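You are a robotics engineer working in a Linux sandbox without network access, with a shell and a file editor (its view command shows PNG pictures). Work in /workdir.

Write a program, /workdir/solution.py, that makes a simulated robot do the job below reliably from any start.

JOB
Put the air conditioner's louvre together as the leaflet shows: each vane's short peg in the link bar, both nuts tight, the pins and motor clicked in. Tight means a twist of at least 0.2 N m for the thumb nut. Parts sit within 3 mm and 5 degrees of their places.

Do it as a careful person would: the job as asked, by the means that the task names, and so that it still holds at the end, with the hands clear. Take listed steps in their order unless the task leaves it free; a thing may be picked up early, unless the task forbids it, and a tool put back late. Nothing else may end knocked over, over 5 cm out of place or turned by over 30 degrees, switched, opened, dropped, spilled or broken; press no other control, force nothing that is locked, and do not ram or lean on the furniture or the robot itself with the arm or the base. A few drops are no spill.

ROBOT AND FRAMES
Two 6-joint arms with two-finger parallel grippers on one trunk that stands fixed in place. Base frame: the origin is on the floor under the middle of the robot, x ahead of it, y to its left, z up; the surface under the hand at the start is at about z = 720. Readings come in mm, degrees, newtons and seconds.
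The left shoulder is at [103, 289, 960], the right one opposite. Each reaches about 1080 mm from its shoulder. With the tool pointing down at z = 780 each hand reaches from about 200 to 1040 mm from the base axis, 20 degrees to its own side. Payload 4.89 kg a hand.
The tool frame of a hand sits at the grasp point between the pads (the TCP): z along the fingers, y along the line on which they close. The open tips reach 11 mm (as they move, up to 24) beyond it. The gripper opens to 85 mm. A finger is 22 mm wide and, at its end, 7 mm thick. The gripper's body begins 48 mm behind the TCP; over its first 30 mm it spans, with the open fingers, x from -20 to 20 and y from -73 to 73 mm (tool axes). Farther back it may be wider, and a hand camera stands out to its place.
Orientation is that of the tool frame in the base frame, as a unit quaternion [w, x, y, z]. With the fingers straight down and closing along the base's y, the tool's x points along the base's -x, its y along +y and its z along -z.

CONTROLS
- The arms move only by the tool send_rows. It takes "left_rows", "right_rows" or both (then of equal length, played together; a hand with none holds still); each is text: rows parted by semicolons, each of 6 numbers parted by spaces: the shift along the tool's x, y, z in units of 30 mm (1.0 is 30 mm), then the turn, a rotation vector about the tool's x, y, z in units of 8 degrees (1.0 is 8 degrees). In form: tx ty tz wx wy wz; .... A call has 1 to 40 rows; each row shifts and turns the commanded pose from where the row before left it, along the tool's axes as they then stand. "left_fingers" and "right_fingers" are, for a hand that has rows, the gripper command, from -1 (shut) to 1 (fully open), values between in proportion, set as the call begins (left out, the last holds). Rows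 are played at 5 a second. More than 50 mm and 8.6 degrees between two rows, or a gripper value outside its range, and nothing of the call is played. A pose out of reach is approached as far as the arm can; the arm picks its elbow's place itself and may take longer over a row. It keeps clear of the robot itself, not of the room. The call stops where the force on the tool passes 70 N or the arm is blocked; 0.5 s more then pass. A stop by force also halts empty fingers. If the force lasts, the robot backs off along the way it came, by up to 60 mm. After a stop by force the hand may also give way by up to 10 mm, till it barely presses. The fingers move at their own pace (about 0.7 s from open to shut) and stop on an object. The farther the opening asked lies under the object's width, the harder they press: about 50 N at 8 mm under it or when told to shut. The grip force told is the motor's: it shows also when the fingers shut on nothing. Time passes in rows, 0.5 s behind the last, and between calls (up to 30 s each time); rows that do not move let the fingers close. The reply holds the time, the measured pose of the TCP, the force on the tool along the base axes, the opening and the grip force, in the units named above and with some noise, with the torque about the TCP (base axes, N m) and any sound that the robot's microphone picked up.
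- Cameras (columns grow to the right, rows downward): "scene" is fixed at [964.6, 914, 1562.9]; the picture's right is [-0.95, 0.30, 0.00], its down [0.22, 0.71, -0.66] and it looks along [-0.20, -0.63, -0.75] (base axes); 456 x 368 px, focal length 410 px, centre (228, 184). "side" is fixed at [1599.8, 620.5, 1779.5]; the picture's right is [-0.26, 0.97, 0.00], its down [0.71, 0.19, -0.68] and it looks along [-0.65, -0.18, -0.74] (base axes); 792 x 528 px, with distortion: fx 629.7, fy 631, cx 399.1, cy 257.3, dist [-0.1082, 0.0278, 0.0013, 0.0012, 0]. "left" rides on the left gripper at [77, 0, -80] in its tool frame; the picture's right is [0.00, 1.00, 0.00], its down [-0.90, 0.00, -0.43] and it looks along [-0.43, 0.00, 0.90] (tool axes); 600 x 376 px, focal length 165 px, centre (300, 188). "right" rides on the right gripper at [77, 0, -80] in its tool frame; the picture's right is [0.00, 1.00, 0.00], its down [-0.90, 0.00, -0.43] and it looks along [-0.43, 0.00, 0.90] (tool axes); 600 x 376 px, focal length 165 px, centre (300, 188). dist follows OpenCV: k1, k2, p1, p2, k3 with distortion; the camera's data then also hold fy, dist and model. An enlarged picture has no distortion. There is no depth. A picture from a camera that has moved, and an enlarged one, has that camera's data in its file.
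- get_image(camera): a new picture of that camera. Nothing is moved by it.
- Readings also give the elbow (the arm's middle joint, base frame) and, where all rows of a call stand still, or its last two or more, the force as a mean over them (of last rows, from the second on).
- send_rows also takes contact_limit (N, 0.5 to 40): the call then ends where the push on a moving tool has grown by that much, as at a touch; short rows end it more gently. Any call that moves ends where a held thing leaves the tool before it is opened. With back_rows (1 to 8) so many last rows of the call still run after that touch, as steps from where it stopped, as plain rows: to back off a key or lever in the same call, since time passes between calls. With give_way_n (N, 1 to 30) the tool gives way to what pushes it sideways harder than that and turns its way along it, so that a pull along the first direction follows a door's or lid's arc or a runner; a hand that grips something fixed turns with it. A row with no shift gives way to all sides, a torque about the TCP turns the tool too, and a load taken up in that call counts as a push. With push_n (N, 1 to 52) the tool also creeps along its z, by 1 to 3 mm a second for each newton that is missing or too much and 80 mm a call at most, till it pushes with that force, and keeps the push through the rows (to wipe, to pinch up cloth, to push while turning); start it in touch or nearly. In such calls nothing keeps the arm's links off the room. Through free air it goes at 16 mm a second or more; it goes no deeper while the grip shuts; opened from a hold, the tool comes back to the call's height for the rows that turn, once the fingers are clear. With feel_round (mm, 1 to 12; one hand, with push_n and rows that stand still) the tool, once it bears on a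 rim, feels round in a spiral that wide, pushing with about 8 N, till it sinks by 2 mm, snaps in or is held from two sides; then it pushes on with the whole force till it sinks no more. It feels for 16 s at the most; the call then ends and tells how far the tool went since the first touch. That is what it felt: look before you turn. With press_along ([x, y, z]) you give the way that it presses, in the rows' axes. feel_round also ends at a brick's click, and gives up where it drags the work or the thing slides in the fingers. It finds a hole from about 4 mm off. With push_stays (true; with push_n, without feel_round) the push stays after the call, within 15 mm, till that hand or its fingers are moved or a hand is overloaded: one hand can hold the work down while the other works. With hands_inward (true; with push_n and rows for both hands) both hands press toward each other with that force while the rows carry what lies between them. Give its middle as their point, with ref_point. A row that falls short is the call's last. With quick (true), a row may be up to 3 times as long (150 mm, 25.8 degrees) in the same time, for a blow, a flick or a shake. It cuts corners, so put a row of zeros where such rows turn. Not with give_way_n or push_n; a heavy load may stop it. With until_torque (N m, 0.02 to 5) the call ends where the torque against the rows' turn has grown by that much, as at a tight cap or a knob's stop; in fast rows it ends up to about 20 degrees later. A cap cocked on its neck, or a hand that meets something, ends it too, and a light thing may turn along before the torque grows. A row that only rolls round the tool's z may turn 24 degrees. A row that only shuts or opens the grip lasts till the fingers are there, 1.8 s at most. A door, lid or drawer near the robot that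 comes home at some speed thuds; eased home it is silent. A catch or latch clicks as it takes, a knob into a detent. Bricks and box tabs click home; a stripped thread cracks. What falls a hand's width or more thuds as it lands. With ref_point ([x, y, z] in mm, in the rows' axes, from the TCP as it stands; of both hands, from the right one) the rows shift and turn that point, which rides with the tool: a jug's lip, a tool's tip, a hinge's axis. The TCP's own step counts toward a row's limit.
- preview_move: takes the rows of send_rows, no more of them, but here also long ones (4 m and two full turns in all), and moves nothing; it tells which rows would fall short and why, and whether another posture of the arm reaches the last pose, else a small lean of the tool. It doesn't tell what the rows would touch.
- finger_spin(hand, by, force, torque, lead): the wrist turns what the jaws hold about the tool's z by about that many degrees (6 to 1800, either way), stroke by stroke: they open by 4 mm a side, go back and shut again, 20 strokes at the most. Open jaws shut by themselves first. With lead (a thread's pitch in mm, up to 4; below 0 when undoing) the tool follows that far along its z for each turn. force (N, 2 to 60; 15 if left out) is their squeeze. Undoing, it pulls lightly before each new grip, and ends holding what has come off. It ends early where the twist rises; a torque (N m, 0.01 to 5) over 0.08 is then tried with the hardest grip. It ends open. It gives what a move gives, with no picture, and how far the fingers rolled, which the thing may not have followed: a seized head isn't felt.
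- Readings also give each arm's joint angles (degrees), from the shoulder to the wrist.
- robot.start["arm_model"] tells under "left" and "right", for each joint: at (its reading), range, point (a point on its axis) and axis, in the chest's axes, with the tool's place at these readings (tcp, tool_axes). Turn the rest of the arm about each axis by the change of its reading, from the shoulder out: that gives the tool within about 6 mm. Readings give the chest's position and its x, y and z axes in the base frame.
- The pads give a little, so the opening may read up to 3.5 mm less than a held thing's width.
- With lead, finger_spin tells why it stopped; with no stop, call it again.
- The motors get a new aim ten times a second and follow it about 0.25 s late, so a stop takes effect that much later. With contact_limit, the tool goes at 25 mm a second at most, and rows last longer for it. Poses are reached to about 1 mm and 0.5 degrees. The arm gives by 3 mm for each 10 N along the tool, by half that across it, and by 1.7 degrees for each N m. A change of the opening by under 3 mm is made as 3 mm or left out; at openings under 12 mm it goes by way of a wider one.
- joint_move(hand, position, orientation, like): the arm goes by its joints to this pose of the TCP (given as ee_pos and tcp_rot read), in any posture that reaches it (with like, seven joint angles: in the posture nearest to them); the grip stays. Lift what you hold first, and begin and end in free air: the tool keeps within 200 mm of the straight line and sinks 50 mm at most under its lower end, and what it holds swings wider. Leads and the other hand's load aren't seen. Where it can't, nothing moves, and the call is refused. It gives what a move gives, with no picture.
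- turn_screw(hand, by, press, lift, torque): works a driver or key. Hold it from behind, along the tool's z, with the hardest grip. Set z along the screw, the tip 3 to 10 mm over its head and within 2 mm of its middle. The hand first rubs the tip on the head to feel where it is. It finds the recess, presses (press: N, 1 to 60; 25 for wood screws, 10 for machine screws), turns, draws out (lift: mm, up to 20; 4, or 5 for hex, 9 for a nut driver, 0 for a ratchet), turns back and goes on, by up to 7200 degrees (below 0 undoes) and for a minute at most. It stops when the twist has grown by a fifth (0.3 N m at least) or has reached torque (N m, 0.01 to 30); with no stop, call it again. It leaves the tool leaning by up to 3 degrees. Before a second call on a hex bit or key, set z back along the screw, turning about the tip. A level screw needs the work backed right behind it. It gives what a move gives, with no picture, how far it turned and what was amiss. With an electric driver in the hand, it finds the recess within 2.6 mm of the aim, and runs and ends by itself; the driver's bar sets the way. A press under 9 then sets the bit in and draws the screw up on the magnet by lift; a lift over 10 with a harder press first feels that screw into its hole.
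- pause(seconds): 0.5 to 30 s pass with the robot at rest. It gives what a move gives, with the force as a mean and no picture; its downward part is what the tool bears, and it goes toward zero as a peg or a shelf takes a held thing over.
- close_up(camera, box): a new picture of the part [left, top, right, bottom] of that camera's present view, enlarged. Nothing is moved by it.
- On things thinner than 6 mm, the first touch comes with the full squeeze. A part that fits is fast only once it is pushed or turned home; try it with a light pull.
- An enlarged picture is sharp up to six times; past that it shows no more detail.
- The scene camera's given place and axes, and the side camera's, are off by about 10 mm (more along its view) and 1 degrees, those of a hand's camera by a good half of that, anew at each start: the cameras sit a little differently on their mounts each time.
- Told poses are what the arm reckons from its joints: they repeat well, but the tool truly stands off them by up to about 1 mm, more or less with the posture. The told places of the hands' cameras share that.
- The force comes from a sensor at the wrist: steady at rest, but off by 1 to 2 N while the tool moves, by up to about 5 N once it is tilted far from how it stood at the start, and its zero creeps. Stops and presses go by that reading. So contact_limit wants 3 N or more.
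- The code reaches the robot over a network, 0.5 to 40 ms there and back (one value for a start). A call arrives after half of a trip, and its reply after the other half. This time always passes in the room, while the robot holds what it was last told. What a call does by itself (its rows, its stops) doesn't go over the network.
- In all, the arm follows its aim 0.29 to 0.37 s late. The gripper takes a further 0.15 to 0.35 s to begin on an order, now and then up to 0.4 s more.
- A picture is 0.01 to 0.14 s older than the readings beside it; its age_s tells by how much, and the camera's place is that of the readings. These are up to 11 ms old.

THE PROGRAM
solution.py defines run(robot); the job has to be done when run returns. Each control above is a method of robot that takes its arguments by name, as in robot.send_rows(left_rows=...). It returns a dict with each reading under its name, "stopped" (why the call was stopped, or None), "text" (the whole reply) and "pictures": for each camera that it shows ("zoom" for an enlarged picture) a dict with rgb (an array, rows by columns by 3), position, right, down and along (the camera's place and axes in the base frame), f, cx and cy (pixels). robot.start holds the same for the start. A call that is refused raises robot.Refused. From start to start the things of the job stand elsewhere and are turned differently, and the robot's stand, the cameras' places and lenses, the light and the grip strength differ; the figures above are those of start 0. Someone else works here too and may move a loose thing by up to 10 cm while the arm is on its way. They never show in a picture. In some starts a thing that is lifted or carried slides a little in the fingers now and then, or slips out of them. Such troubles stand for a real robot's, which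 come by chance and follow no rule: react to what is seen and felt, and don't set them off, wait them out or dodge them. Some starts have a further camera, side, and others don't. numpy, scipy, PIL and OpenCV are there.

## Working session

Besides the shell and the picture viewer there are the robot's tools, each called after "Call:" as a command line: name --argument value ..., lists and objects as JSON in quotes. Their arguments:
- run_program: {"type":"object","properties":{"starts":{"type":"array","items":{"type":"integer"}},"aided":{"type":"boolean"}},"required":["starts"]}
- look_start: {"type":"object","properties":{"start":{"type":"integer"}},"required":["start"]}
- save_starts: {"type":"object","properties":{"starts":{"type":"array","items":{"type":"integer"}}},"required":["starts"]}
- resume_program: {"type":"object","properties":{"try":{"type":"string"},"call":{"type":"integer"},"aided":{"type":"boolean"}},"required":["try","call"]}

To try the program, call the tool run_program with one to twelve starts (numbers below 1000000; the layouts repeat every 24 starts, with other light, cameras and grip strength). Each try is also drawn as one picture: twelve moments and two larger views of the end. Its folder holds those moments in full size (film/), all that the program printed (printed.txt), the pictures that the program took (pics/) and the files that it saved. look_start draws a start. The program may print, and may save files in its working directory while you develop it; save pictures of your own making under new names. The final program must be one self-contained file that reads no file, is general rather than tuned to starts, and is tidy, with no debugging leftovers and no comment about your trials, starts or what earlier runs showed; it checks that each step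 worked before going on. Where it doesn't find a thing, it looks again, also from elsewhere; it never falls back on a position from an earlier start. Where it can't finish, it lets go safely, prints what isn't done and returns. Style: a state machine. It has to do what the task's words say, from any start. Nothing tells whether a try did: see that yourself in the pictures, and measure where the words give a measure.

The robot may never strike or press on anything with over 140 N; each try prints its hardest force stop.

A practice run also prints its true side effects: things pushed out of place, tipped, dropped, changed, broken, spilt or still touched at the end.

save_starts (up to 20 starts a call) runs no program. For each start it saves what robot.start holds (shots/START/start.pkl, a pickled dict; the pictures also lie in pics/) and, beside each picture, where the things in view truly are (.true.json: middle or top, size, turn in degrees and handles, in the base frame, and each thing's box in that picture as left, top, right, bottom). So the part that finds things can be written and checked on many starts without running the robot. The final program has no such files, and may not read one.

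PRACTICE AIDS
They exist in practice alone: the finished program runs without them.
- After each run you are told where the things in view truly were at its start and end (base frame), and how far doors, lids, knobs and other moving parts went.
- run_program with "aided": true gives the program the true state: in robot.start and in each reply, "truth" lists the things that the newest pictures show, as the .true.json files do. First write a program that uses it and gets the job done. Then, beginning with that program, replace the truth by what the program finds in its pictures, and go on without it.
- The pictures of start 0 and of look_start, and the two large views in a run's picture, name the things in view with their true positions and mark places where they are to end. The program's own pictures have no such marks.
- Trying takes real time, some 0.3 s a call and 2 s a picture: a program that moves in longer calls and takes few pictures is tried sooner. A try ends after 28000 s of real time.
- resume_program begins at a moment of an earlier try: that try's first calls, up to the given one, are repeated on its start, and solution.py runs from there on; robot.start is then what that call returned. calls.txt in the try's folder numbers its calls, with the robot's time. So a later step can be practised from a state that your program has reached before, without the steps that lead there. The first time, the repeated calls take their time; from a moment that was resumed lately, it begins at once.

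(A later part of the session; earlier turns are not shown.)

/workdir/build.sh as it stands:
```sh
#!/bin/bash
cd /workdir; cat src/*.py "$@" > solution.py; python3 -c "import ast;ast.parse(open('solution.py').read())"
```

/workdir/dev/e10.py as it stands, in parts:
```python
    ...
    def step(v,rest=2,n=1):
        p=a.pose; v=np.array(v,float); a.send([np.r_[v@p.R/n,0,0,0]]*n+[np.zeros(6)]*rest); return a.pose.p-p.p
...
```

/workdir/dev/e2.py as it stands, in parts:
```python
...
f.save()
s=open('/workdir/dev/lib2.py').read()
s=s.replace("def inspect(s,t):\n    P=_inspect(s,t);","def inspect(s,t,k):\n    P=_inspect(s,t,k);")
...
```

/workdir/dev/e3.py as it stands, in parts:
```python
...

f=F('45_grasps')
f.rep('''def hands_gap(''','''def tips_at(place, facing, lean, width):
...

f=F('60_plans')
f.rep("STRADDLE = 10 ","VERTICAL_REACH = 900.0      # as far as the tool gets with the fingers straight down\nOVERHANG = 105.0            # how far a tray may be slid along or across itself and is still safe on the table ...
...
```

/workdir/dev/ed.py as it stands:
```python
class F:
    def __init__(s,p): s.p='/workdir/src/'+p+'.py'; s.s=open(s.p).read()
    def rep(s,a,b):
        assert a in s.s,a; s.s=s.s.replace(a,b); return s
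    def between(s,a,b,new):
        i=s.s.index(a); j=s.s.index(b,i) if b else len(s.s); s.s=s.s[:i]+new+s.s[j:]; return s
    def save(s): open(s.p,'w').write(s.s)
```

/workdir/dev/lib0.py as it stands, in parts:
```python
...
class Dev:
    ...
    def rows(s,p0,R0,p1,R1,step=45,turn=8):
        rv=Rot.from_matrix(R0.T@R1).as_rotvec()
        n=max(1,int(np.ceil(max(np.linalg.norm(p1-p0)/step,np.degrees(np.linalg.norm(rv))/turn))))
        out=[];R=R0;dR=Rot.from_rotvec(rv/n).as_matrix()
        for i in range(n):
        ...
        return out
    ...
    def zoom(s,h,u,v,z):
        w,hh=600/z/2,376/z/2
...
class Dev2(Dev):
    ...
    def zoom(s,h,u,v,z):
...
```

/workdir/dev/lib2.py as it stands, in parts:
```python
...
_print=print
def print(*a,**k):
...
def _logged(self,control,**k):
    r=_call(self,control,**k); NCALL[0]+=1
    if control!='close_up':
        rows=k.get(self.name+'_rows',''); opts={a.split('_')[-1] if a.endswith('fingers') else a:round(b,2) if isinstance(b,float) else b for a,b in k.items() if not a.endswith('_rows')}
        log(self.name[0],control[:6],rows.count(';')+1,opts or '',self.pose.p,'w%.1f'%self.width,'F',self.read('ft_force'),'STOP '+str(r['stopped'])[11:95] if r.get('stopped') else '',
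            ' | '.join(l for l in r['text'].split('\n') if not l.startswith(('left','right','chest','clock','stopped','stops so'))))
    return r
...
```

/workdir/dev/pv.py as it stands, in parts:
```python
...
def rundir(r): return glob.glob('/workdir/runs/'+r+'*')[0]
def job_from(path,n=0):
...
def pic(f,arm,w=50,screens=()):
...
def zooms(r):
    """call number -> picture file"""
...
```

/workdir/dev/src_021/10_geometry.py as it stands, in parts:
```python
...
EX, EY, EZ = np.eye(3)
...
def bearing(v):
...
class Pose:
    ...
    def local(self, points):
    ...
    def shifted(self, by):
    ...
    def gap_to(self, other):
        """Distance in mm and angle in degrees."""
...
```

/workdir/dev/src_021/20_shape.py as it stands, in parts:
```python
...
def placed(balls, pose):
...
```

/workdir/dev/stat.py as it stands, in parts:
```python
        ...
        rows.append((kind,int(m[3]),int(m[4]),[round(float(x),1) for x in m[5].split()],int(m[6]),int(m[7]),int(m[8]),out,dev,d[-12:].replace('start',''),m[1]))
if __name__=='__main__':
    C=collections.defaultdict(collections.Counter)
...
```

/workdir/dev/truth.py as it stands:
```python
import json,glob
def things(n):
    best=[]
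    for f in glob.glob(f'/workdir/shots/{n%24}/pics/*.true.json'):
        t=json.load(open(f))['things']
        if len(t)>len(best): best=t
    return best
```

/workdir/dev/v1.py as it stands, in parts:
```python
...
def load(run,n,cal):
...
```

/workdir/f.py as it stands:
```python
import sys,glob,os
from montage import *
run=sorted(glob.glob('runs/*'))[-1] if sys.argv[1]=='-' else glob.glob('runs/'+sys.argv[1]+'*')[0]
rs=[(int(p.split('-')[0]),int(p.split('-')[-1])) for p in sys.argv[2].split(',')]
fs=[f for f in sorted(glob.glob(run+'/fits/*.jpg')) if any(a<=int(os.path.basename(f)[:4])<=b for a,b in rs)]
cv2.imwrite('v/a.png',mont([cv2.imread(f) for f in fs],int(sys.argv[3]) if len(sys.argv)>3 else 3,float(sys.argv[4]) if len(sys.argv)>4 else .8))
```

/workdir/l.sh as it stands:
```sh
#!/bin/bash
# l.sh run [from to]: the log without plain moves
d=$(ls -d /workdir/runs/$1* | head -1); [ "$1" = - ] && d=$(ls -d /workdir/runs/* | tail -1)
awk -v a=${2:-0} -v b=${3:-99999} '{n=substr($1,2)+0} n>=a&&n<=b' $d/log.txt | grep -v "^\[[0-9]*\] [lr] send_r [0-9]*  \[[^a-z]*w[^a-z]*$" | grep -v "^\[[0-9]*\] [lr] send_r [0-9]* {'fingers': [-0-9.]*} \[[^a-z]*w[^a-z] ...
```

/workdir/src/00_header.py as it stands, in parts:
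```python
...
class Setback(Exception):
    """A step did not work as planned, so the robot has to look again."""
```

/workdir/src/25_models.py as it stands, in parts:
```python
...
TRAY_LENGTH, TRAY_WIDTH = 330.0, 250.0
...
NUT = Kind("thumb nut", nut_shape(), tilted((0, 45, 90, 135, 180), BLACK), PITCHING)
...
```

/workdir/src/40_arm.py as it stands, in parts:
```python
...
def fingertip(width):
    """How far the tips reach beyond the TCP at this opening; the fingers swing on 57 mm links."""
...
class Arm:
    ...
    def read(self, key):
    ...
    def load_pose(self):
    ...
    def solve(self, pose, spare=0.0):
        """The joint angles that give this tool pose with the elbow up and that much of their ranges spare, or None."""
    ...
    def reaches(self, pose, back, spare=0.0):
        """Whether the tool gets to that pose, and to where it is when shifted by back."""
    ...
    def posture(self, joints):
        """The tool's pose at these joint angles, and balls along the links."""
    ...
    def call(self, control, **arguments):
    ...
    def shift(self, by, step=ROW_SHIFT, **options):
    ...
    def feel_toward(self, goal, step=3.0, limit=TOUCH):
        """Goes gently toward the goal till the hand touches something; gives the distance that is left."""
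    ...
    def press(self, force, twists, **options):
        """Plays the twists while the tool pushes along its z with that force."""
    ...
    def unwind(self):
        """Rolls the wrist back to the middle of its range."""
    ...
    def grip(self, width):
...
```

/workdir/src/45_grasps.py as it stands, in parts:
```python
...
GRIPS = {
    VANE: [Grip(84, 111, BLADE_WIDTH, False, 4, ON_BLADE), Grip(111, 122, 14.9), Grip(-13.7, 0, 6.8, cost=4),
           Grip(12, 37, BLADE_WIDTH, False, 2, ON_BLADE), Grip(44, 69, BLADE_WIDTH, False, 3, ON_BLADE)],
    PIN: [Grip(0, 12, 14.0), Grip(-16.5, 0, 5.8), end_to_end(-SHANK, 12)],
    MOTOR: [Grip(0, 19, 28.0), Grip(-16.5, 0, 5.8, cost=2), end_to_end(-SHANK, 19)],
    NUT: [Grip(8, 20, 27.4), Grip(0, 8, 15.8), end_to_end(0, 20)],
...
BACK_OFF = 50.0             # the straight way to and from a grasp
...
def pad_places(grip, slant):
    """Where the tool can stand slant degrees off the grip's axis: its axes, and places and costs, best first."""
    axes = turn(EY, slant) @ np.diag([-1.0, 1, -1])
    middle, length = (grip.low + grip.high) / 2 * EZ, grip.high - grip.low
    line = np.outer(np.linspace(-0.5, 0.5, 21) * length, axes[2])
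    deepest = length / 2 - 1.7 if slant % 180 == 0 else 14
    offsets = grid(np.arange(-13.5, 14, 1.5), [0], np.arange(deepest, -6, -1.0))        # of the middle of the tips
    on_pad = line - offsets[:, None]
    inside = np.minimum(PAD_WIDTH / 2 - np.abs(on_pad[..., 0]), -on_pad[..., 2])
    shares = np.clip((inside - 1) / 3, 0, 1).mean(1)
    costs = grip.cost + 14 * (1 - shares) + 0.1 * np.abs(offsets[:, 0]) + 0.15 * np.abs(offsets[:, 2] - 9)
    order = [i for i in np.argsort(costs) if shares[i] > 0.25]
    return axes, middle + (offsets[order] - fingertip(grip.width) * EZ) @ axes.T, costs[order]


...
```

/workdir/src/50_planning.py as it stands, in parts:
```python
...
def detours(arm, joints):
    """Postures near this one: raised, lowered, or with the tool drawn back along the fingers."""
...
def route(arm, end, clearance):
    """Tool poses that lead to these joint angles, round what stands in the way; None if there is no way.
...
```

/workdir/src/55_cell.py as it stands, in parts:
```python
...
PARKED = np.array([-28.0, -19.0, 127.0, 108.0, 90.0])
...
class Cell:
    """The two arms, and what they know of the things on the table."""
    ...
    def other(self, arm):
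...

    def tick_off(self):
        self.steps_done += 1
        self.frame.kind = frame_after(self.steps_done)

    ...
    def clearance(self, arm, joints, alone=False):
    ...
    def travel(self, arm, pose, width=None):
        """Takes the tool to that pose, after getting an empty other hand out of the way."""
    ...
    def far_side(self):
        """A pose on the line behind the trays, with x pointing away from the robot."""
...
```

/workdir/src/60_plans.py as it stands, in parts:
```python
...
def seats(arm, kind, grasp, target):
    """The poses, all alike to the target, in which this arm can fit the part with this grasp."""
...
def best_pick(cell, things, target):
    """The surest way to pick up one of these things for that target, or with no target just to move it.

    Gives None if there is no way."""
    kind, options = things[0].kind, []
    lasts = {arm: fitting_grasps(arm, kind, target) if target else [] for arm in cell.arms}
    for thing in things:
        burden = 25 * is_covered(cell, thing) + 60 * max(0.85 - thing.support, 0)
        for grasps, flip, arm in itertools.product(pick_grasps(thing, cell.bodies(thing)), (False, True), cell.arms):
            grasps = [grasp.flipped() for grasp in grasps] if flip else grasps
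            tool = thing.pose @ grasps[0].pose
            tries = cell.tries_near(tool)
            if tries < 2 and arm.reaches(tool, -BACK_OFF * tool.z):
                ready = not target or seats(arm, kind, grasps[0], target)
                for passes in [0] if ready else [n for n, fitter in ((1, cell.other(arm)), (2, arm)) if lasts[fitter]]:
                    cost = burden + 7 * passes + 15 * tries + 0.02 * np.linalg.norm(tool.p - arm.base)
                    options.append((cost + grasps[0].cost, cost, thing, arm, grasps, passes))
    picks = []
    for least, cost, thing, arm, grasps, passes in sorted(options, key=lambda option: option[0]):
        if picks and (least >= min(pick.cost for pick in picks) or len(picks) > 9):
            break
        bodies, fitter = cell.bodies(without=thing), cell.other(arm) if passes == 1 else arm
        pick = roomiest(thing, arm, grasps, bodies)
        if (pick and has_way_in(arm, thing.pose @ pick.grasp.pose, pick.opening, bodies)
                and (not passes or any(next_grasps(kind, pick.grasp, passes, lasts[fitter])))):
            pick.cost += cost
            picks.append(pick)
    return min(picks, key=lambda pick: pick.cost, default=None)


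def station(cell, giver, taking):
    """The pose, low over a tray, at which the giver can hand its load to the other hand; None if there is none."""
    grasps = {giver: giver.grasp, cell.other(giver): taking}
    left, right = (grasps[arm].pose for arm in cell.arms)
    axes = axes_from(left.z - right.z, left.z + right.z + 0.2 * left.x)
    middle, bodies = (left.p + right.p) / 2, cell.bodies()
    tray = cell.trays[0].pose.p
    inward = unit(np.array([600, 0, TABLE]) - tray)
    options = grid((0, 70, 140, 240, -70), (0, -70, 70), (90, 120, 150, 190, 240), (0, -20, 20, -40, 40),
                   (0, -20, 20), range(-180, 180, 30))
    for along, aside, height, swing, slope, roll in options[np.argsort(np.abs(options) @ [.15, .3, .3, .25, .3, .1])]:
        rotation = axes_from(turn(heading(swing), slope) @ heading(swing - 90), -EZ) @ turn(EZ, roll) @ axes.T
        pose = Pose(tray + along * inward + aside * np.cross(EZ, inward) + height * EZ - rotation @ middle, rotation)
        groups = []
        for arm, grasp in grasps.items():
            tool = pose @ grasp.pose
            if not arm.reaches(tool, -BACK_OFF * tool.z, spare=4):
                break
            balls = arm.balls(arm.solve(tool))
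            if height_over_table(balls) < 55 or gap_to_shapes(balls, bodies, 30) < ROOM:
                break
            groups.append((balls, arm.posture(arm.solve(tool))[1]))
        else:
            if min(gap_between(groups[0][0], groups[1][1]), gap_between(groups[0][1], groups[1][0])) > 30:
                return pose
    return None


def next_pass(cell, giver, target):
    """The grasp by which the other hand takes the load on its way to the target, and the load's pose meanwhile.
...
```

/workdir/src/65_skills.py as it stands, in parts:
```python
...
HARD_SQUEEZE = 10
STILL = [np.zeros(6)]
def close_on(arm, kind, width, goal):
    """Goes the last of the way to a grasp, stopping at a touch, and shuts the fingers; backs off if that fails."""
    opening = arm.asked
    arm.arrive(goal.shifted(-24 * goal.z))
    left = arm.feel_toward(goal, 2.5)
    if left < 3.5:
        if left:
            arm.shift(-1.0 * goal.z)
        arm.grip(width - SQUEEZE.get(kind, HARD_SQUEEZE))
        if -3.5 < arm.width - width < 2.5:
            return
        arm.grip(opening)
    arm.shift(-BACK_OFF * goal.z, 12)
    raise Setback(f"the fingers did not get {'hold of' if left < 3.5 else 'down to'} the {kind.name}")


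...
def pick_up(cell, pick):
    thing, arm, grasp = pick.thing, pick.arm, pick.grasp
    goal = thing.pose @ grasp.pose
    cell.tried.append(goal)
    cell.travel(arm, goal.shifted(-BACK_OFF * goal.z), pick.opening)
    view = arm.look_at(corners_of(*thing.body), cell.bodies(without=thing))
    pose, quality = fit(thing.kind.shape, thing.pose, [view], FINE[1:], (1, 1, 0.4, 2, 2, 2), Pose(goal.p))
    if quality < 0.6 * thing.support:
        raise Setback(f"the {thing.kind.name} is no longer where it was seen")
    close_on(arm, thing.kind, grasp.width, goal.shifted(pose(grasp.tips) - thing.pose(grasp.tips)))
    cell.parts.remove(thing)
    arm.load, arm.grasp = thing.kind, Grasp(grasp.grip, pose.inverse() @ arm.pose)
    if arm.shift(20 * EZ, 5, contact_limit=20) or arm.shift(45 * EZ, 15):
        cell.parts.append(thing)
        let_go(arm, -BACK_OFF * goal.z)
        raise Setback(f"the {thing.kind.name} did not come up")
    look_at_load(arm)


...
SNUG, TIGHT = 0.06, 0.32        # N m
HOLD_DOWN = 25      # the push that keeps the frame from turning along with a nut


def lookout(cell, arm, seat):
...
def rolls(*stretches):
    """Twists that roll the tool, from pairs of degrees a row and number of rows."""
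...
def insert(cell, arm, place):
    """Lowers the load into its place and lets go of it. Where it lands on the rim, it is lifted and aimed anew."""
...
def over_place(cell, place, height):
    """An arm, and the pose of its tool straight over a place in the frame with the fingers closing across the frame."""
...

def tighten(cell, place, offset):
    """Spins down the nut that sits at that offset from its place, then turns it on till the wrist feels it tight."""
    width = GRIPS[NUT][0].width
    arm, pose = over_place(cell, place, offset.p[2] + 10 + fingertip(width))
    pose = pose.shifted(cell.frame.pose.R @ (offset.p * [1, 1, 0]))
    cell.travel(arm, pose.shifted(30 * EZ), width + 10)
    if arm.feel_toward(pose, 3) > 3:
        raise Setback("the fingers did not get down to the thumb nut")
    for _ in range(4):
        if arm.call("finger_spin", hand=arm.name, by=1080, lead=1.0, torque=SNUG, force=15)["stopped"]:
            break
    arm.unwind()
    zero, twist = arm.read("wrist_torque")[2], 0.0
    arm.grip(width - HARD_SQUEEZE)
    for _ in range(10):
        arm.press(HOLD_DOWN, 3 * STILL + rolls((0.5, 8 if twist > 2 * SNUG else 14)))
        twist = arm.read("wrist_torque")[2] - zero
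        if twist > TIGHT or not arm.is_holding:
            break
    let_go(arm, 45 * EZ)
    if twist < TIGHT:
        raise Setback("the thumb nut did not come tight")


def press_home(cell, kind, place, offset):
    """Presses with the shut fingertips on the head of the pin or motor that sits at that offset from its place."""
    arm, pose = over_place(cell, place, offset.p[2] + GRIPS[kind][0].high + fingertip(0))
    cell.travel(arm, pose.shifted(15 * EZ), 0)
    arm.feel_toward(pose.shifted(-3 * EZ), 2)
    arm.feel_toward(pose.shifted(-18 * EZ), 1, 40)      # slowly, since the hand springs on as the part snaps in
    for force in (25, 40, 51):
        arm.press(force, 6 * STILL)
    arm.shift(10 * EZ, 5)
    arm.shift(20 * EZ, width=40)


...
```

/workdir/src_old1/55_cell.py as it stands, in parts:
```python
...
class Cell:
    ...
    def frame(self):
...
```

View /workdir/v/a.png

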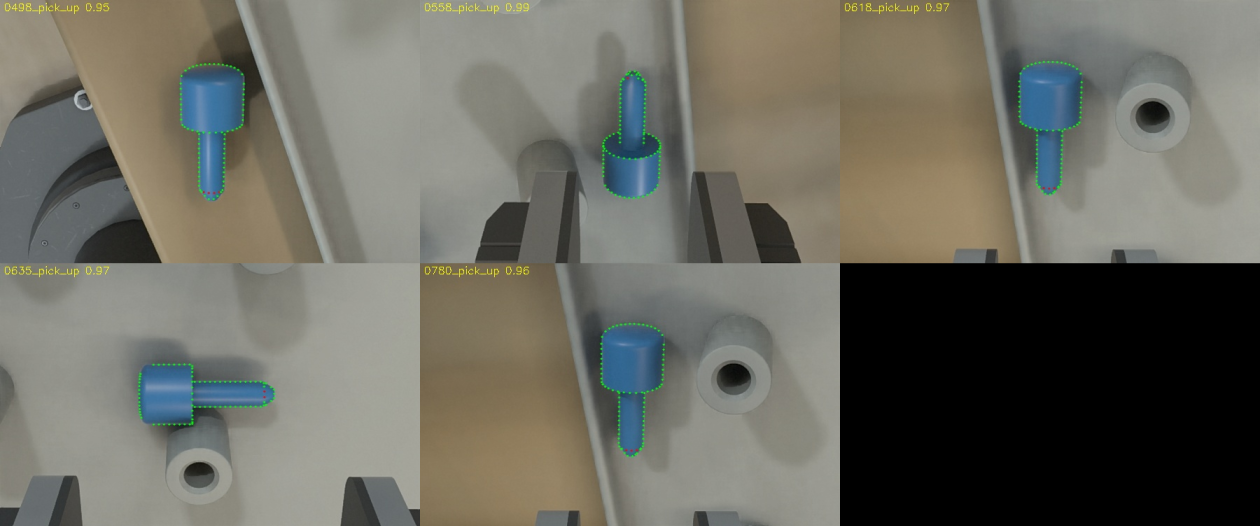

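```bash
cd /workdir; cat dev/mock.py | head -70; python3 - <<'EOF'
import sys; sys.argv=['x','20']
exec(open('/workdir/dev/stat.py').read().split("if __name__")[0])
import numpy as np
for kind,g in (('pin',1),('pin',0),('pin',2),('motor',1),('vane',2),('vane',1)):
    C=collections.defaultdict(collections.Counter)
    for r in rows:
        if r[0]==kind and r[1]==g: C[round(np.hypot(r[3][0],r[3][1]))][r[7][:4] if r[7]=='ok' else r[7].replace('the fingers did not get ','')[:8]]+=1
    print(kind,g,{k:dict(C[k]) for k in sorted(C)})
EOF
```

```text
class Mock:
    def __init__(s,n=0):
        s.start={k:v for k,v in pickle.load(open(f'/workdir/shots/{n%24}/start.pkl','rb')).items() if k!='pictures'}; s.rd=dict(s.start); s.rows=0; s.calls=0
        s.arms={h:Arm(None,h,s.rd) for h in('left','right')}
    class Refused(Exception): pass
    def send_rows(s,**k):
        s.calls+=1
        for h,a in s.arms.items():
            if h+'_rows' in k:
                P=a.pose; q=a.joints
                for r in k[h+'_rows'].split(';'):
                    t=np.array(r.split(),float); s.rows+=1
                    assert np.linalg.norm(t[:3])*30<50 and (np.linalg.norm(t[3:])*8<8.6 or (np.linalg.norm(t[3:5])<1e-3 and abs(t[5])*8<=24)),t
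                    P=P.nudged(t*np.repeat([30,np.radians(8)],3)); q1=a.solve(P)
                    if q1 is not None: q=q1
                    else: print('   mock: no ik on the way',h,q)
                s.rd[h+'_ee_pos']=P.p; s.rd[h+'_tcp_rot']=np.roll(Rotation.from_matrix(P.R).as_quat(),1); s.rd[h+'_joint angles']=np.insert(q,2,0)
                if h+'_fingers' in k: s.rd[h+'_grip_width']=(k[h+'_fingers']+1)*42.5
        return dict(s.rd,stopped=None,text='')
    def close_up(s,camera,box):
        c=s.arms[camera].pose@CAMERA_MOUNT; z=600/(box[2]-box[0])
        return dict(pictures=dict(zoom=dict(rgb=np.full((376,600,3),100,np.uint8),f=165.2*z,cx=(300-box[0])*z,cy=(188-box[1])*z,along=c.z,down=c.y)))
pin 1 {0: {'ok': 1}, 2: {'hold of ': 3, 'ok': 5}, 3: {'ok': 7, 'hold of ': 3}, 4: {'ok': 50, 'the pin ': 2}, 5: {'ok': 26, 'the pin ': 1}, 6: {'ok': 5}, 7: {'ok': 1}}
pin 0 {0: {'ok': 5}, 1: {'ok': 1}, 2: {'hold of ': 1, 'ok': 4}, 3: {'ok': 6}, 4: {'ok': 15}, 5: {'ok': 7}, 6: {'down to ': 1}}
pin 2 {4: {'ok': 1, 'hold of ': 1}, 5: {'ok': 1}, 6: {'ok': 1}, 7: {'ok': 2}, 8: {'ok': 2}, 9: {'ok': 3, 'down to ': 2}, 10: {'down to ': 2, 'ok': 5}, 11: {'down to ': 1, 'ok': 2}}
motor 1 {8: {'ok': 1}, 9: {'ok': 5}}
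vane 2 {2: {'down to ': 2, 'ok': 1}, 3: {'ok': 3, 'hold of ': 1}, 4: {'ok': 16, 'the vane': 1, 'down to ': 1}, 5: {'ok': 10}, 6: {'ok': 9}, 7: {'ok': 4}, 8: {'ok': 1}, 9: {'ok': 8, 'the vane': 1}, 11: {'down to ': 1, 'ok': 1}}
vane 1 {0: {'ok': 1}, 1: {'ok': 2}, 2: {'ok': 10, 'down to ': 2}, 3: {'ok': 6}, 4: {'ok': 26, 'down to ': 1, 'the vane': 2}, 5: {'ok': 22}, 6: {'ok': 4}, 7: {'ok': 3}, 8: {'ok': 4}, 9: {'ok': 2, 'the vane': 1}, 10: {'the vane': 1, 'ok': 1}}
```

```bash
cd /workdir; cat > /tmp/t.py <<'EOF'
exec(open('/workdir/dev/pv.py').read())
r=rundir('031_start116'); Z=zooms(r)
def setarm(a,q,w):
    P=a.posture(q)[0]; h=a.name
    for rd in (a.readings,a.robot.rd):
        rd[h+'_ee_pos']=P.p; rd[h+'_tcp_rot']=np.roll(Rotation.from_matrix(P.R).as_quat(),1); rd[h+'_joint angles']=np.insert(q,2,0); rd[h+'_grip_width']=w
    a.aim=a.pose
for n,z in ((856,858),(878,880)):
    j=job_from(r+'/states/%d.pkl'%n); c=j.cell; g=j.holder; t=c.other(g)
    v=pic(Z[z],g); setarm(g,g.solve(v.tool),27.5); setarm(t,np.r_[PARKED,0],t.asked)
    taking,pose=next_pass(c,g,c.frame.pose@j.step[1]); print((pose@g.grasp.pose).gap_to(v.tool),t.asked)
    goal=g.load_pose@taking.pose; q=t.solve(goal.shifted(-BACK_OFF*goal.z)); print(q,g.joints,c.clearance(t,q),c.clearance(t,q,True))
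    for roll in (-150,-60,0,60,150):
        setarm(t,np.r_[PARKED,roll],t.asked); print(roll,route(t,q,functools.partial(c.clearance,t)) is not None,end=' ')
    print(); print([round(c.clearance(t,s)) for s in detours(t,q)]); print([round(c.clearance(t,s)) for s in np.linspace(t.joints,q,12)])
    print(c.frame.pose.p,bearing(c.frame.pose.x),goal.p,goal.z)
EOF
python3 /tmp/t.py; W=150 ./l.sh 031_start116 886 925 | grep -v "== \(plan\|choose\|take\|recover\)\|fit " | head -20
```

```text
(np.float64(1.3504115781228945), np.float64(0.24194778794195662)) 40.0
[  11.98   28.3   118.21  150.32   44.6  -161.19] [  7.93  30.44 122.24 152.85  44.35 101.25] 30.48713531874671 30.48713531874671
-150 True -60 False 0 False 60 False 150 False 
[30, 19, 15, 30, 50, 12, -1, 29]
[50, 50, 50, 50, 50, 50, 50, 27, -6, 9, -13, 30]
[722.64 179.91 744.71] -165.7870231754118 [508.65 -24.73 809.35] [-0.1  -0.71 -0.7 ]
(np.float64(0.8743518255119472), np.float64(0.18562405077930302)) 40.0
[  11.57   28.47  118.71  151.02   43.56 -162.55] [  7.8   30.73 122.26 152.77  43.69 101.3 ] 28.851587075429677 28.851587075429677
-150 True -60 False 0 False 60 False 150 False 
[29, 21, 16, 31, 50, 11, -1, 28]
[50, 50, 50, 50, 50, 50, 50, 27, -6, 9, -14, 29]
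[722.64 179.91 744.71] -165.7870231754118 [508.25 -24.53 810.06] [-0.1  -0.72 -0.69]
[886] r send_r 13 {cl: 4.0} [529.7 -15. 752.2] w27.1 F [-1.1 0.1 0. ] STOP row 13 touch; the comm 
[892] inspected [532.07 -11.08 733.48] motor 529,-16,737/90 q77
[892] pick right grip1 slant 89 tips [9. 0. -12.8] lean 0 open 19 cost 31 [529.17 -16.46 737.71] cpu 1.6
[896] r send_r 10 {cl: 4.0} [533.3 -9.2 753.5] w18.8 F [-1.3 -0.4 0.1] 
[898] r send_r 5 {cl: 20} [533.3 -9.3 773.1] w5.5 F [-0.9 0.1 -0.5] 
[900] == carry step 17 t2327 right grip1 slant 90 tips [8.4 0.1 -12.2]
[906] l send_r 10 {cl: 4.0} [508.7 -16. 817.2] w40.0 F [-1.8 3.6 -1.7] 
[911] == carry step 17 t2350 left grip0 slant 1 tips [1. 0. 1.8]
[917] l send_r 13 {cl: 12} [723.6 179.8 904.9] w27.6 F [-1.5 1.1 7.8] 
[920] == check step 17 t2367
[921] == click_in step 17 t2367
[923] l send_r 9 {cl: 4.0} [723.9 179.8 922. ] w0.0 F [-0.7 1.5 0.5] STOP row 9 touch; the comman 
[924] l send_r 18 {cl: 40} [723.7 179.7 920.8] w0.0 F [-6. 2.5 34.5] heard: snap
[925] l send_r 6 {'push_n': 25} [723.8 179.6 920.8] w0.0 F [-4.4 2.3 24.8] 
```

```bash
cd /workdir; cat > /tmp/e.py <<'EOF'
import sys; sys.path.insert(0,'/workdir/dev')
from ed import F
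f=F('50_planning')
f.rep('''    stops = [*detours(arm, ends[0])[1:], *detours(arm, end)[1:], *detours(arm, ends.mean(0))]
''','''    stops = [*detours(arm, ends[0])[1:], *detours(arm, end)[1:], *detours(arm, ends.mean(0))]
    stops += [np.r_[stop[:5], roll] for stop, roll in (*zip(ends, ends[::-1, 5]), *zip([ends.mean(0)] * 2, ends[:, 5]))]
''')
f.save()
EOF
python3 /tmp/e.py; python3 /tmp/t.py | grep True; cat > dev/x.py <<'EOF'
def run(robot):
    c=Cell(robot); a=c.arms[0]; a.asked=8.9; NCALL[0]=101
    def shot():
        a.call('close_up',camera='left',box=[150,120,450,308])
    shot()
    for i in range(8):
        s=a.shift(10*EZ,5); _print(i,a.pose.p,a.width,a.read('gripper_force'),a.read('wrist_torque'),s and s[:60]); shot()
        if s: break
    a.call('pause',seconds=10); _print(a.width); shot()
EOF
./build.sh dev/lib2.py dev/x.py; sed -n 99,105p runs/031_start118/calls.txt | cut -c1-200
```

```text
-150 True -60 False 0 False 60 False 150 False 
-150 True -60 False 0 False 60 False 150 False 
99 249.8 s send_rows
100 252.4 s send_rows
101 254.9 s send_rows
102 256.5 s send_rows
103 257.7 s send_rows
104 259.6 s send_rows
105 261.4 s send_rows
```

Call:
resume_program --try "031_start118" --call 101

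```text
start 118: the program ran to its end; ended at 270 s after 11 calls; force stops 0; side effects: louvre vane5 on the floor; picture: runs/032_start118/film.png
truly, at the start (base frame, mm): louvre frame middle [725.0, 166.0, 805.0], turned -73.0 degrees; link bar middle [523.0, -21.0, 748.0], turned -45.0 degrees; louvre vane middle [791.0, 376.0, 732.0], turned 45.0 degrees; louvre vane middle [926.0, 382.0, 735.0], turned -153.0 degrees; louvre vane middle [1085.0, 463.0, 733.0], turned -135.0 degrees; louvre vane middle [866.0, 511.0, 733.0], turned 104.0 degrees; louvre vane middle [1032.0, 521.0, 733.0], turned -135.0 degrees; louvre vane middle [816.0, 485.0, 734.0], turned 134.0 degrees; louvre vane middle [871.0, 328.0, 734.0], turned -135.0 degrees; top rail middle [569.0, 25.0, 741.0], turned -45.0 degrees; thumb nut middle [422.0, 26.0, 734.0], turned 109.0 degrees; thumb nut middle [349.0, 64.0, 730.0], turned 35.0 degrees; pivot pin middle [480.0, -13.0, 731.0], turned -47.0 degrees; pivot pin middle [381.0, 94.0, 727.0], turned 105.0 degrees; pivot pin middle [428.0, 85.0, 731.0], turned 76.0 degrees; pivot pin middle [375.0, -18.0, 731.0], turned -2.0 degrees
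truly, at the end (base frame, mm): louvre frame middle [725.0, 166.0, 805.0], turned -73.0 degrees; link bar middle [742.0, 171.0, 748.0], turned 107.0 degrees; louvre vane middle [699.0, 265.0, 797.0], turned -72.0 degrees; louvre vane middle [926.0, 382.0, 735.0], turned -153.0 degrees; louvre vane middle [1085.0, 463.0, 733.0], turned -135.0 degrees; louvre vane middle [866.0, 511.0, 733.0], turned 105.0 degrees; louvre vane middle [1032.0, 521.0, 733.0], turned -135.0 degrees; louvre vane middle [737.0, 475.0, 6.0], turned -166.0 degrees; louvre vane middle [871.0, 328.0, 734.0], turned -135.0 degrees; top rail middle [569.0, 25.0, 741.0], turned -45.0 degrees; thumb nut middle [422.0, 26.0, 734.0], turned 109.0 degrees; thumb nut middle [349.0, 64.0, 730.0], turned 35.0 degrees; pivot pin middle [480.0, -13.0, 731.0], turned -47.0 degrees; pivot pin middle [381.0, 94.0, 727.0], turned 105.0 degrees; pivot pin middle [428.0, 85.0, 731.0], turned 76.0 degrees; pivot pin middle [375.0, -18.0, 731.0], turned -2.0 degrees
0 [794.5 551.3 761.5] 14.8 25.4 [0.07 0.   0.  ] None
1 [794.5 551.6 771.5] 14.8 25.8 [0.03 0.04 0.01] None
2 [794.1 551.7 781.7] 14.8 25.8 [0.   0.01 0.01] None
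3 [794.  551.7 792. ] 8.8 0.1 [-0.02  0.   -0.01] stopped in row 2 (left hand): the held thing left the tool; 
8.8
```

```bash
cd /workdir; python3 - <<'EOF'
import glob,cv2,numpy as np
fs=sorted(glob.glob('runs/032_start118/pics/*zoom.png'))[-6:]; print(fs)
ims=[cv2.resize(cv2.imread(f),None,fx=.7,fy=.7) for f in fs]
cv2.imwrite('v/a.png',np.vstack([np.hstack(ims[:3]),np.hstack(ims[3:6])]))
EOF
grep -n "SQUEEZE" src/*.py
```

```text
['runs/032_start118/pics/124_zoom.png', 'runs/032_start118/pics/126_zoom.png', 'runs/032_start118/pics/128_zoom.png', 'runs/032_start118/pics/130_zoom.png', 'runs/032_start118/pics/132_zoom.png', 'runs/032_start118/pics/135_zoom.png']
src/65_skills.py:96:SQUEEZE = {VANE: 6, LINK: 6}        # by how much the opening asked is too small, where not by the most
src/65_skills.py:97:HARD_SQUEEZE = 10
src/65_skills.py:109:        arm.grip(width - SQUEEZE.get(kind, HARD_SQUEEZE))
src/65_skills.py:350:    arm.grip(width - HARD_SQUEEZE)
```

View /workdir/v/a.png

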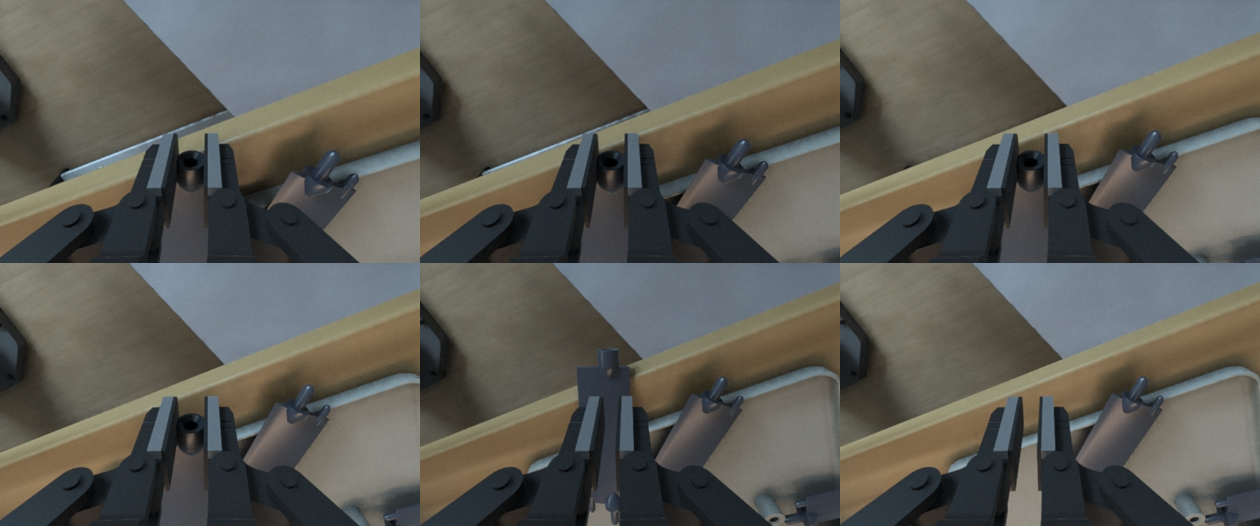

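```bash
cd /workdir; cat > /tmp/t2.py <<'EOF'
exec(open('/workdir/dev/pv.py').read())
import os
print(TRAY_LENGTH,TRAY_WIDTH)
for r in sorted(glob.glob('/workdir/runs/0[23]*')):
    if int(r.split('/')[-1][:3]) not in (28,29,30,31): continue
    n=sorted(int(f[:-4]) for f in os.listdir(r+'/states'))[1]
    c=job_from(r+'/states/%d.pkl'%n).cell; a=c.far_side().x; t=c.trays[0].pose.p
    d=lambda p:(p-t)@a+TRAY_LENGTH/2
    print(r[-3:],'away %.0f vane tray front %.0f frame %.0f'%(bearing(a),d(c.trays[1].pose.p)-TRAY_LENGTH/2,d(c.frame.pose.p)),sorted(round(min(d(placed(p.kind.shape.balls,p.pose)[:,:3]))) for p in c.parts)[:9])
EOF
python3 /tmp/t2.py; sed -n 1,92p src/10_geometry.py | grep -n "def \|class "
```

```text
330.0 250.0
100 away -45 vane tray front 5 frame 162 [-23, 6, 22, 24, 33, 38, 50, 55, 98]
102 away -47 vane tray front -28 frame 180 [-82, -29, -16, -16, -11, -2, 19, 55, 69]
103 away -46 vane tray front 2 frame 191 [-262, -10, -8, 6, 9, 16, 24, 55, 56]
105 away -47 vane tray front -9 frame 170 [-20, -16, -14, 20, 25, 35, 42, 89, 90]
106 away -48 vane tray front -43 frame 172 [-66, -41, -41, -17, -16, -13, 7, 17, 25]
107 away -45 vane tray front 1 frame 138 [-266, -45, -20, -15, -9, 22, 28, 49, 56]
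109 away -45 vane tray front -20 frame 158 [-36, -19, -18, -10, -10, -9, -3, 15, 22]
110 away -47 vane tray front -21 frame 92 [-64, -25, -14, -7, 2, 20, 29, 46, 47]
111 away -37 vane tray front 93 frame 209 [-16, 16, 23, 56, 69, 83, 84, 92, 105]
112 away -43 vane tray front 5 frame 181 [-31, -5, 25, 25, 39, 43, 56, 66, 97]
113 away -41 vane tray front 43 frame 185 [-230, -23, -15, -5, 14, 27, 42, 48, 56]
115 away -45 vane tray front -14 frame 135 [-88, -14, 1, 14, 23, 25, 61, 67, 70]
116 away -45 vane tray front 0 frame 165 [-54, -33, -28, -24, -17, 22, 25, 49, 50]
117 away -45 vane tray front -0 frame 160 [-42, -39, -3, 22, 32, 36, 44, 50, 56]
118 away -45 vane tray front -1 frame 175 [-47, -25, -23, -23, -18, 11, 17, 23, 49]
119 away -48 vane tray front -37 frame 108 [-72, -67, -10, -10, 8, 22, 30, 55, 66]
8:def unit(v):
13:def turn(axis, degrees):
17:def heading(degrees):
21:def bearing(v):
25:def angle_between(a, b):
29:def axes_from(z, y):
39:def evenly(rows, most):
43:def grid(*steps):
47:class Pose:
50:    def __init__(self, p=(0, 0, 0), R=None):
58:    def __matmul__(self, other):
61:    def __call__(self, points):
64:    def local(self, points):
67:    def inverse(self):
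70:    def shifted(self, by):
73:    def nudged(self, twist):
77:    def twist_to(self, other):
81:    def gap_to(self, other):
86:    def toward(self, other, share):
90:def pointing_down(position, camera_bearing):
```

```bash
cd /workdir; awk '{n=substr($1,2)+0} n>=477&&n<=480||n>=499&&n<=502' runs/031_start119/log.txt | cut -c1-130;  awk '{n=substr($1,2)+0} n>=436&&n<=442' runs/031_start119/log.txt | cut -c1-130; python3 f.py 031_start117 683 1 0.7
```

```text
[477] l finger 1 {'hand': 'left', 'by': 1080, 'lead': 1.0, 'torque': 0.06, 'force': 15} [578.  284.1 911.7] w38.9 F [0.3 0.  0.3] 
[478] l send_r 24  [578.1 284.1 911.8] w38.9 F [0.  0.7 0.2]  
[479] l send_r 4 {'fingers': -0.59} [578.1 284.1 911.8] w26.3 F [0.4 1.2 0.3]  
[480] l send_r 17 {'push_n': 25} [578.2 284.1 911.5] w26.3 F [-4.8  1.2 23.7]  
[499] l send_r 11 {'push_n': 25} [579.6 284.  907.4] w25.5 F [-4.4  0.6 24.3]  
[500] l send_r 11 {'push_n': 25} [579.6 283.9 907.2] w25.9 F [-4.3  0.4 26.8]  
[501] l send_r 4 {'fingers': -0.2} [579.5 283.8 907.3] w34.8 F [0.1 0.4 0. ]  
[502] l send_r 5  [579.1 283.7 940.8] w34.8 F [ 0.3  0.8 -0.6]  
[502] == check step 10 t1492
[436] l finger 1 {'hand': 'left', 'by': 1080, 'lead': 1.0, 'torque': 0.06, 'force': 15} [794.4 115.3 915.6] w38.9 F [ 0.3  0.1 -0.
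[437] l finger 1 {'hand': 'left', 'by': 1080, 'lead': 1.0, 'torque': 0.06, 'force': 15} [794.1 114.4 913.1] w38.9 F [0.3 0.3 0. ] 
[438] l finger 1 {'hand': 'left', 'by': 1080, 'lead': 1.0, 'torque': 0.06, 'force': 15} [794.1 114.  912.7] w38.9 F [0.1 0.7 0.1] 
[439] l send_r 24  [793.9 113.8 912.8] w38.9 F [-0.1  0.4 -0.3]  
[440] l send_r 4 {'fingers': -0.59} [793.9 113.9 912.8] w26.6 F [0.4 1.2 0. ]  
[441] l send_r 17 {'push_n': 25} [794.7 113.6 907.2] w26.3 F [-2.2  0.9 24.1]  
[442] l send_r 17 {'push_n': 25} [795.1 113.3 905. ] w25.9 F [-2.9  1.4 25.2]  
```

View /workdir/v/a.png

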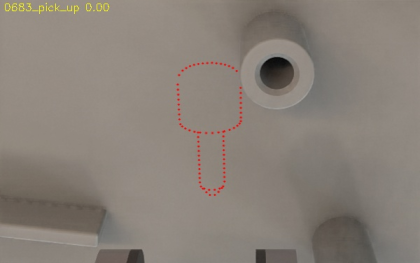

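```bash
cd /workdir; cat > /tmp/e.py <<'EOF'
import sys; sys.path.insert(0,'/workdir/dev')
from ed import F
f=F('50_planning')
f.rep('''    stops += [np.r_[stop[:5], roll] for stop, roll in (*zip(ends, ends[::-1, 5]), *zip([ends.mean(0)] * 2, ends[:, 5]))]
''','''    stops += [np.r_[stop[:5], roll] for stop in (*ends, ends.mean(0)) for roll in ends[:, 5] if roll != stop[5]]
''')
f.save()
f=F('55_cell')
f.rep('''    def tick_off(self):''','''    def way_inward(self, places):
        """The shift that takes these places well away from the table's edge, which runs just before the trays."""
        tray, away = min(self.trays, key=lambda tray: np.linalg.norm(tray.pose.p - places[0])), self.far_side().x
        front = (tray.pose.p - self.shifts.get(tray.kind.name, 0)) @ away - TRAY_LENGTH / 2
        return np.clip(front + 50 - (places @ away).min(), 0, 120) * away

    def tick_off(self):''')
f.save()
f=F('60_plans')
f.rep('''                ready = not target or seats(arm, kind, grasps[0], target)
''','''                ready = not target or seats(arm, kind, grasps[0], target)
                risk = 15 * tries + 0.25 * np.linalg.norm(cell.way_inward(thing.pose(grasps[0].tips[None])))
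''')
f.rep('''cost = burden + 7 * passes + 15 * tries + 0.02''','''cost = burden + risk + 7 * passes + 0.02''')
f.rep('''def station(cell''','''def way_up(cell, arm):
    """How the arm lifts its load out of the tray: away from the table's edge, as far as there is room."""
    inward = cell.way_inward(placed(arm.load.shape.balls, arm.load_pose)[:, :3])
    for share in (1, 0.6, 0.3):
        way = share * inward + 45 * EZ
        stops = [arm.solve(arm.pose.shifted(part * way)) for part in (0.25, 0.5, 0.75, 1)]
        if arm.reaches(arm.pose, way) and all(stop is not None and cell.clearance(arm, stop) > 3 for stop in stops):
            return way
    return 45 * EZ


def station(cell''')
f.save()
f=F('45_grasps')
f.rep('''    shares = np.clip((inside - 1) / 3, 0, 1).mean(1)
''','''    shares = np.interp(inside, (2 if grip.width < 8 else 1, 4), (0, 1)).mean(1)     # the tips ride over a thin peg
''')
f.save()
f=F('65_skills')
f.rep('''or arm.shift(45 * EZ, 15):''','''or arm.shift(way_up(cell, arm), 20):''')
f.between('''def tighten(cell''','''def press_home''','''def twist_tight(arm, seat):
    """Grips the nut and turns it on; gives whether it resisted enough before the fingers had slid down to the rail."""
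    zero, twist = arm.read("wrist_torque")[2], 0.0
    arm.grip(GRIPS[NUT][0].width - HARD_SQUEEZE)
    for _ in range(8):
        arm.press(HOLD_DOWN, 3 * STILL + rolls((0.5, 8 if twist > 2 * SNUG else 14)))
        twist, height = arm.read("wrist_torque")[2] - zero, seat.local(arm.pose.p)[2] - fingertip(arm.width)
        if twist > TIGHT or height < 5 or not arm.is_holding:
            break
    arm.grip(arm.width + 8)
    arm.shift((NUT_GRIP_HEIGHT - height) * EZ, 4)
    return twist > TIGHT and height > 2


def tighten(cell, place, offset):
    """Spins down the nut that sits at that offset from its place, then turns it on till the wrist feels it tight."""
    width = GRIPS[NUT][0].width
    arm, pose = over_place(cell, place, offset.p[2] + NUT_GRIP_HEIGHT + fingertip(width))
    pose = pose.shifted(cell.frame.pose.R @ (offset.p * [1, 1, 0]))
    cell.travel(arm, pose.shifted(30 * EZ), width + 10)
    if arm.feel_toward(pose, 3) > 3:
        raise Setback("the fingers did not get down to the thumb nut")
    for _ in range(4):
        if arm.call("finger_spin", hand=arm.name, by=1080, lead=1.0, torque=SNUG, force=15)["stopped"]:
            break
    arm.unwind()
    is_tight = any(twist_tight(arm, cell.frame.pose @ place) for _ in range(4))
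    arm.shift(45 * EZ, 10)
    if not is_tight:
        raise Setback("the thumb nut did not come tight")


''')
f.rep('''HOLD_DOWN = 25      # the push that keeps the frame from turning along with a nut
''','''HOLD_DOWN = 25                  # the push that keeps the frame from turning along with a nut
NUT_GRIP_HEIGHT = 10            # of the fingertips over the foot of the nut
''')
f.save()
s=open('/workdir/dev/lib2.py').read()
s=s.replace("""'F',self.read('ft_force'),'STOP""","""'F',self.read('ft_force'),*(['T%.2f'%self.read('wrist_torque')[2]] if k.get('push_n')==25 or rows.count(';')==23 else []),'STOP""")
open('/workdir/dev/lib2.py','w').write(s)
EOF
python3 /tmp/e.py; awk 'length>120{print FILENAME": "FNR": "$0}' src/*.py; head -20 dev/world.py; python3 /tmp/t.py | grep "True\|False"
```

```text
# a Cell built from the truth files, for planning tests
exec(open('/workdir/dev/base.py').read()); exec(open('/workdir/dev/truth.py').read()); exec(open('/workdir/dev/mock.py').read())
def from_run(run,n):
    D=loadS(run); V=[d['v'] for d in D if d['tag']=='s']; c=Cell(Mock(n)); it=iter(V)
    c.view_of=lambda *a,**k: next(it,V[-1])
    c.survey(); del c.view_of; return c
def dump(c): return [(t.kind.name,t.pose.p,t.pose.R,t.support) for t in c.things]
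def undump(L,n):
    c=Cell(Mock(n)); K={k.name:k for k in FIXTURES+PARTS}; c.things=[Thing(K[a],Pose(p,R),s) for a,p,R,s in L]; c.surroundings[1:]=[(BACKGROUND,c.far_side())]; return c
def put(arm,tool,w=None):
    r=arm.readings; r[arm.name+'_ee_pos']=tool.p; r[arm.name+'_tcp_rot']=np.roll(Rotation.from_matrix(tool.R).as_quat(),1); r[arm.name+'_joint angles']=np.insert(arm.solve(tool),2,0)
    if w: r[arm.name+'_grip_width']=w
def desc(k,g): return 'grip%d slant %d tips %s'%(GRIPS[k].index(g.grip),angle_between(g.pose.z,-EZ),np.round(g.tips,1))
CEN={'vane':(0,4.75,53),'pin':(0,0,-3.5),'thumb nut':(0,0,10),'link bar':(0,0,5.75),'top rail':(0,0,5),'frame':(0,0,61),'motor':(0,0,0)}
def err(t,n):
    if t.kind.name not in CEN: return None
    c=t.pose(CEN[t.kind.name]); T=[x for x in things(n) if t.kind.name in x['name'] and (t.kind.name!='frame' or 'vane' not in x['name'])]
    if not T: return None
    x=min(T,key=lambda x:np.linalg.norm(c-x['centre'])); e=c-x['centre']
    return (np.round(e,1).tolist(),round(angle_between(t.pose.z,EZ)-x['tilt'])) if np.linalg.norm(e)<15 else None
-150 True -60 False 0 False 60 False 150 False 
-150 True -60 False 0 False 60 False 150 False 
```

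```bash
cd /workdir; cat dev/base.py; ./build.sh; python3 /tmp/t.py | grep "True\|False"
```

```text
import pickle,sys,glob,time,json
for f in sorted(glob.glob('/workdir/src/*.py')): exec(compile(open(f).read(),f,'exec'))
np.set_printoptions(precision=2,suppress=True,linewidth=170)
def told(p):
    U,_,Vt=np.linalg.svd(np.column_stack([p['right'],p['down'],p['along']])); return Pose(p['position'],U@Vt)
def draw(v,items,scale=2,g=0.7):
    im=(255*(v.rgb[:,:,::-1]/255.)**g).astype(np.uint8); im=cv2.resize(im,None,fx=scale,fy=scale,interpolation=cv2.INTER_CUBIC)
    for shape,pose in items:
        m=v.match(shape,pose,0.5)
        for r in m:
            u=(v.project(r[:3])+0.5)*scale-0.5
            ok=r[8]>0.1 and abs(r[6])<0.35+0.8*r[7]
            cv2.circle(im,tuple(int(x) for x in np.round(u*8)),8,(0,255,0) if ok else (0,0,255),-1,cv2.LINE_AA,3)
    return im
sys.path.insert(0,'/workdir'); from montage import mont
def joint_fit(make,par,free,poses,obs,cal,reaches,fitcal=True,pose_slack=None,perview=0):
    """obs: list of (view, hand, told pose, [object keys]); make(par)->dict of shapes"""
    hands=sorted(cal); keys=sorted(poses); nf=len(free)
    pv=[np.zeros(6) for _ in obs]
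    N=nf+6*len(hands)+6*len(keys)+(6*len(obs) if perview else 0)
    for reach in reaches:
        S=make(par); Sd=[make({**par,k:par[k]+0.01}) for k in free]
        JJ=[];MM=[]
        for oi,(v,h,t,ks) in enumerate(obs):
            v.camera=(t@cal[h]).nudged(pv[oi])
            for k in ks:
                sh=S[k.split('#')[0]]; m=v.match(sh,poses[k],reach)
                if not len(m): continue
                J=np.zeros((len(m),N)); eye=poses[k].local(v.camera.p)
                P0=sum(sh.outline(eye)[:2]); idx=np.linalg.norm(poses[k].local(m[:,:3])[:,None]-P0,axis=2).argmin(1)
                for i,sd in enumerate(Sd):
                    P1=sum(sd[k.split('#')[0]].outline(eye)[:2])
                    if len(P1)==len(P0): J[:,i]=(((P1-P0)[idx]@poses[k].R.T)*m[:,3:6]).sum(1)/0.01
                o=nf+6*hands.index(h); J[:,o:o+6]=-twist_slopes(m,v.camera)
                if perview: o=nf+6*len(hands)+6*len(keys)+6*oi; J[:,o:o+6]=-twist_slopes(m,v.camera)
                o=nf+6*len(hands)+6*keys.index(k); J[:,o:o+6]=twist_slopes(m,poses[k])
                JJ.append(J);MM.append(m)
        J=np.vstack(JJ);M=np.vstack(MM)
        sg=[1.0]*nf+([10]*3+[.03]*3 if fitcal else [1e-4]*3+[1e-7]*3)*len(hands)+(pose_slack or [10]*3+[.1]*3)*len(keys)
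        pull=np.zeros(N)
        if perview: sg+=[perview*.1]*3*len(obs)*2; sg=np.array(sg); sg[N-6*len(obs):]=np.tile([perview*.1]*3+[perview*1e-4]*3,len(obs)); pull[N-6*len(obs):]=-np.concatenate(pv)
        st,info=robust_step(J,M,reach,pull,np.diag(1/np.array(sg)**2))
        par={**par,**{k:par[k]+st[i] for i,k in enumerate(free)}}
        for i,h in enumerate(hands): cal[h]=cal[h].nudged(st[nf+6*i:nf+6*i+6])
        for i,k in enumerate(keys): poses[k]=poses[k].nudged(st[nf+6*len(hands)+6*i:][:6])
        if perview:
            for i in range(len(obs)): pv[i]=pv[i]+st[nf+6*len(hands)+6*len(keys)+6*i:][:6]
    print('support',borne_out(M).mean(),'mad',np.median(np.abs(M[M[:,8]>.5,6])))
    sd=np.sqrt(np.diag(np.linalg.inv(info)))
    print({k:'%.2f+-%.2f'%(par[k],sd[i]) for i,k in enumerate(free)})
    for h in hands: tw=Pose().twist_to(cal[h]); print(h,tw[:3],np.degrees(tw[3:]))
    for k in keys: print(k,poses[k].p,Rotation.from_matrix(poses[k].R).as_euler('ZYX',degrees=True))
    if perview:
        for i in range(len(obs)): print(obs[i][1],pv[i][:3],np.degrees(pv[i][3:]))
    return par
def loadD(path):
    D=pickle.load(open(path,'rb'))
    for d in D:
        d['v']=View(d,Pose(*d['cam']),Pose(*d['tool']),[(hand_shape(round(d['w']*2)/2),Pose(*d['tool']))])
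    return D
def tri(*obs):
    A=np.zeros((3,3));b=np.zeros(3)
    for v,px in obs:
        r=unit(v.rays(np.array(px,float))); M=np.eye(3)-np.outer(r,r); A+=M; b+=M@v.camera.p
    X=np.linalg.solve(A,b); return X
def dimfit(make,par,free,poses,views,reaches,perview=4,slack=None):
    obs=[(v,'c',v.camera,ks) for v,ks in views]
    cams=[v.camera for v,_ in views]
    par=joint_fit(make,par,free,poses,obs,dict(c=Pose()),reaches,fitcal=False,perview=perview,pose_slack=slack)
    S=make(par); ims=[draw(v,[(S[k.split('#')[0]],poses[k]) for k in ks],1.5) for v,ks in views]
    for (v,_),c in zip(views,cams): v.camera=c
    return par,ims
def loadS(run):
    M=pickle.load(open('/workdir/dev/mounts.pkl','rb')); D=loadD(run+'/data.pkl')
    for d in D:
        if (run,d.get('hand')) in M: d['v'].camera=d['v'].tool@Pose(*M[run,d['hand']])
    return D
def bgr(v,g=.7): return (255*(np.clip(v.rgb[:,:,::-1],0,255)/255.)**g).astype(np.uint8)
-150 True -60 False 0 False 60 False 150 False 
-150 True -60 False 0 False 60 False 150 False 
```

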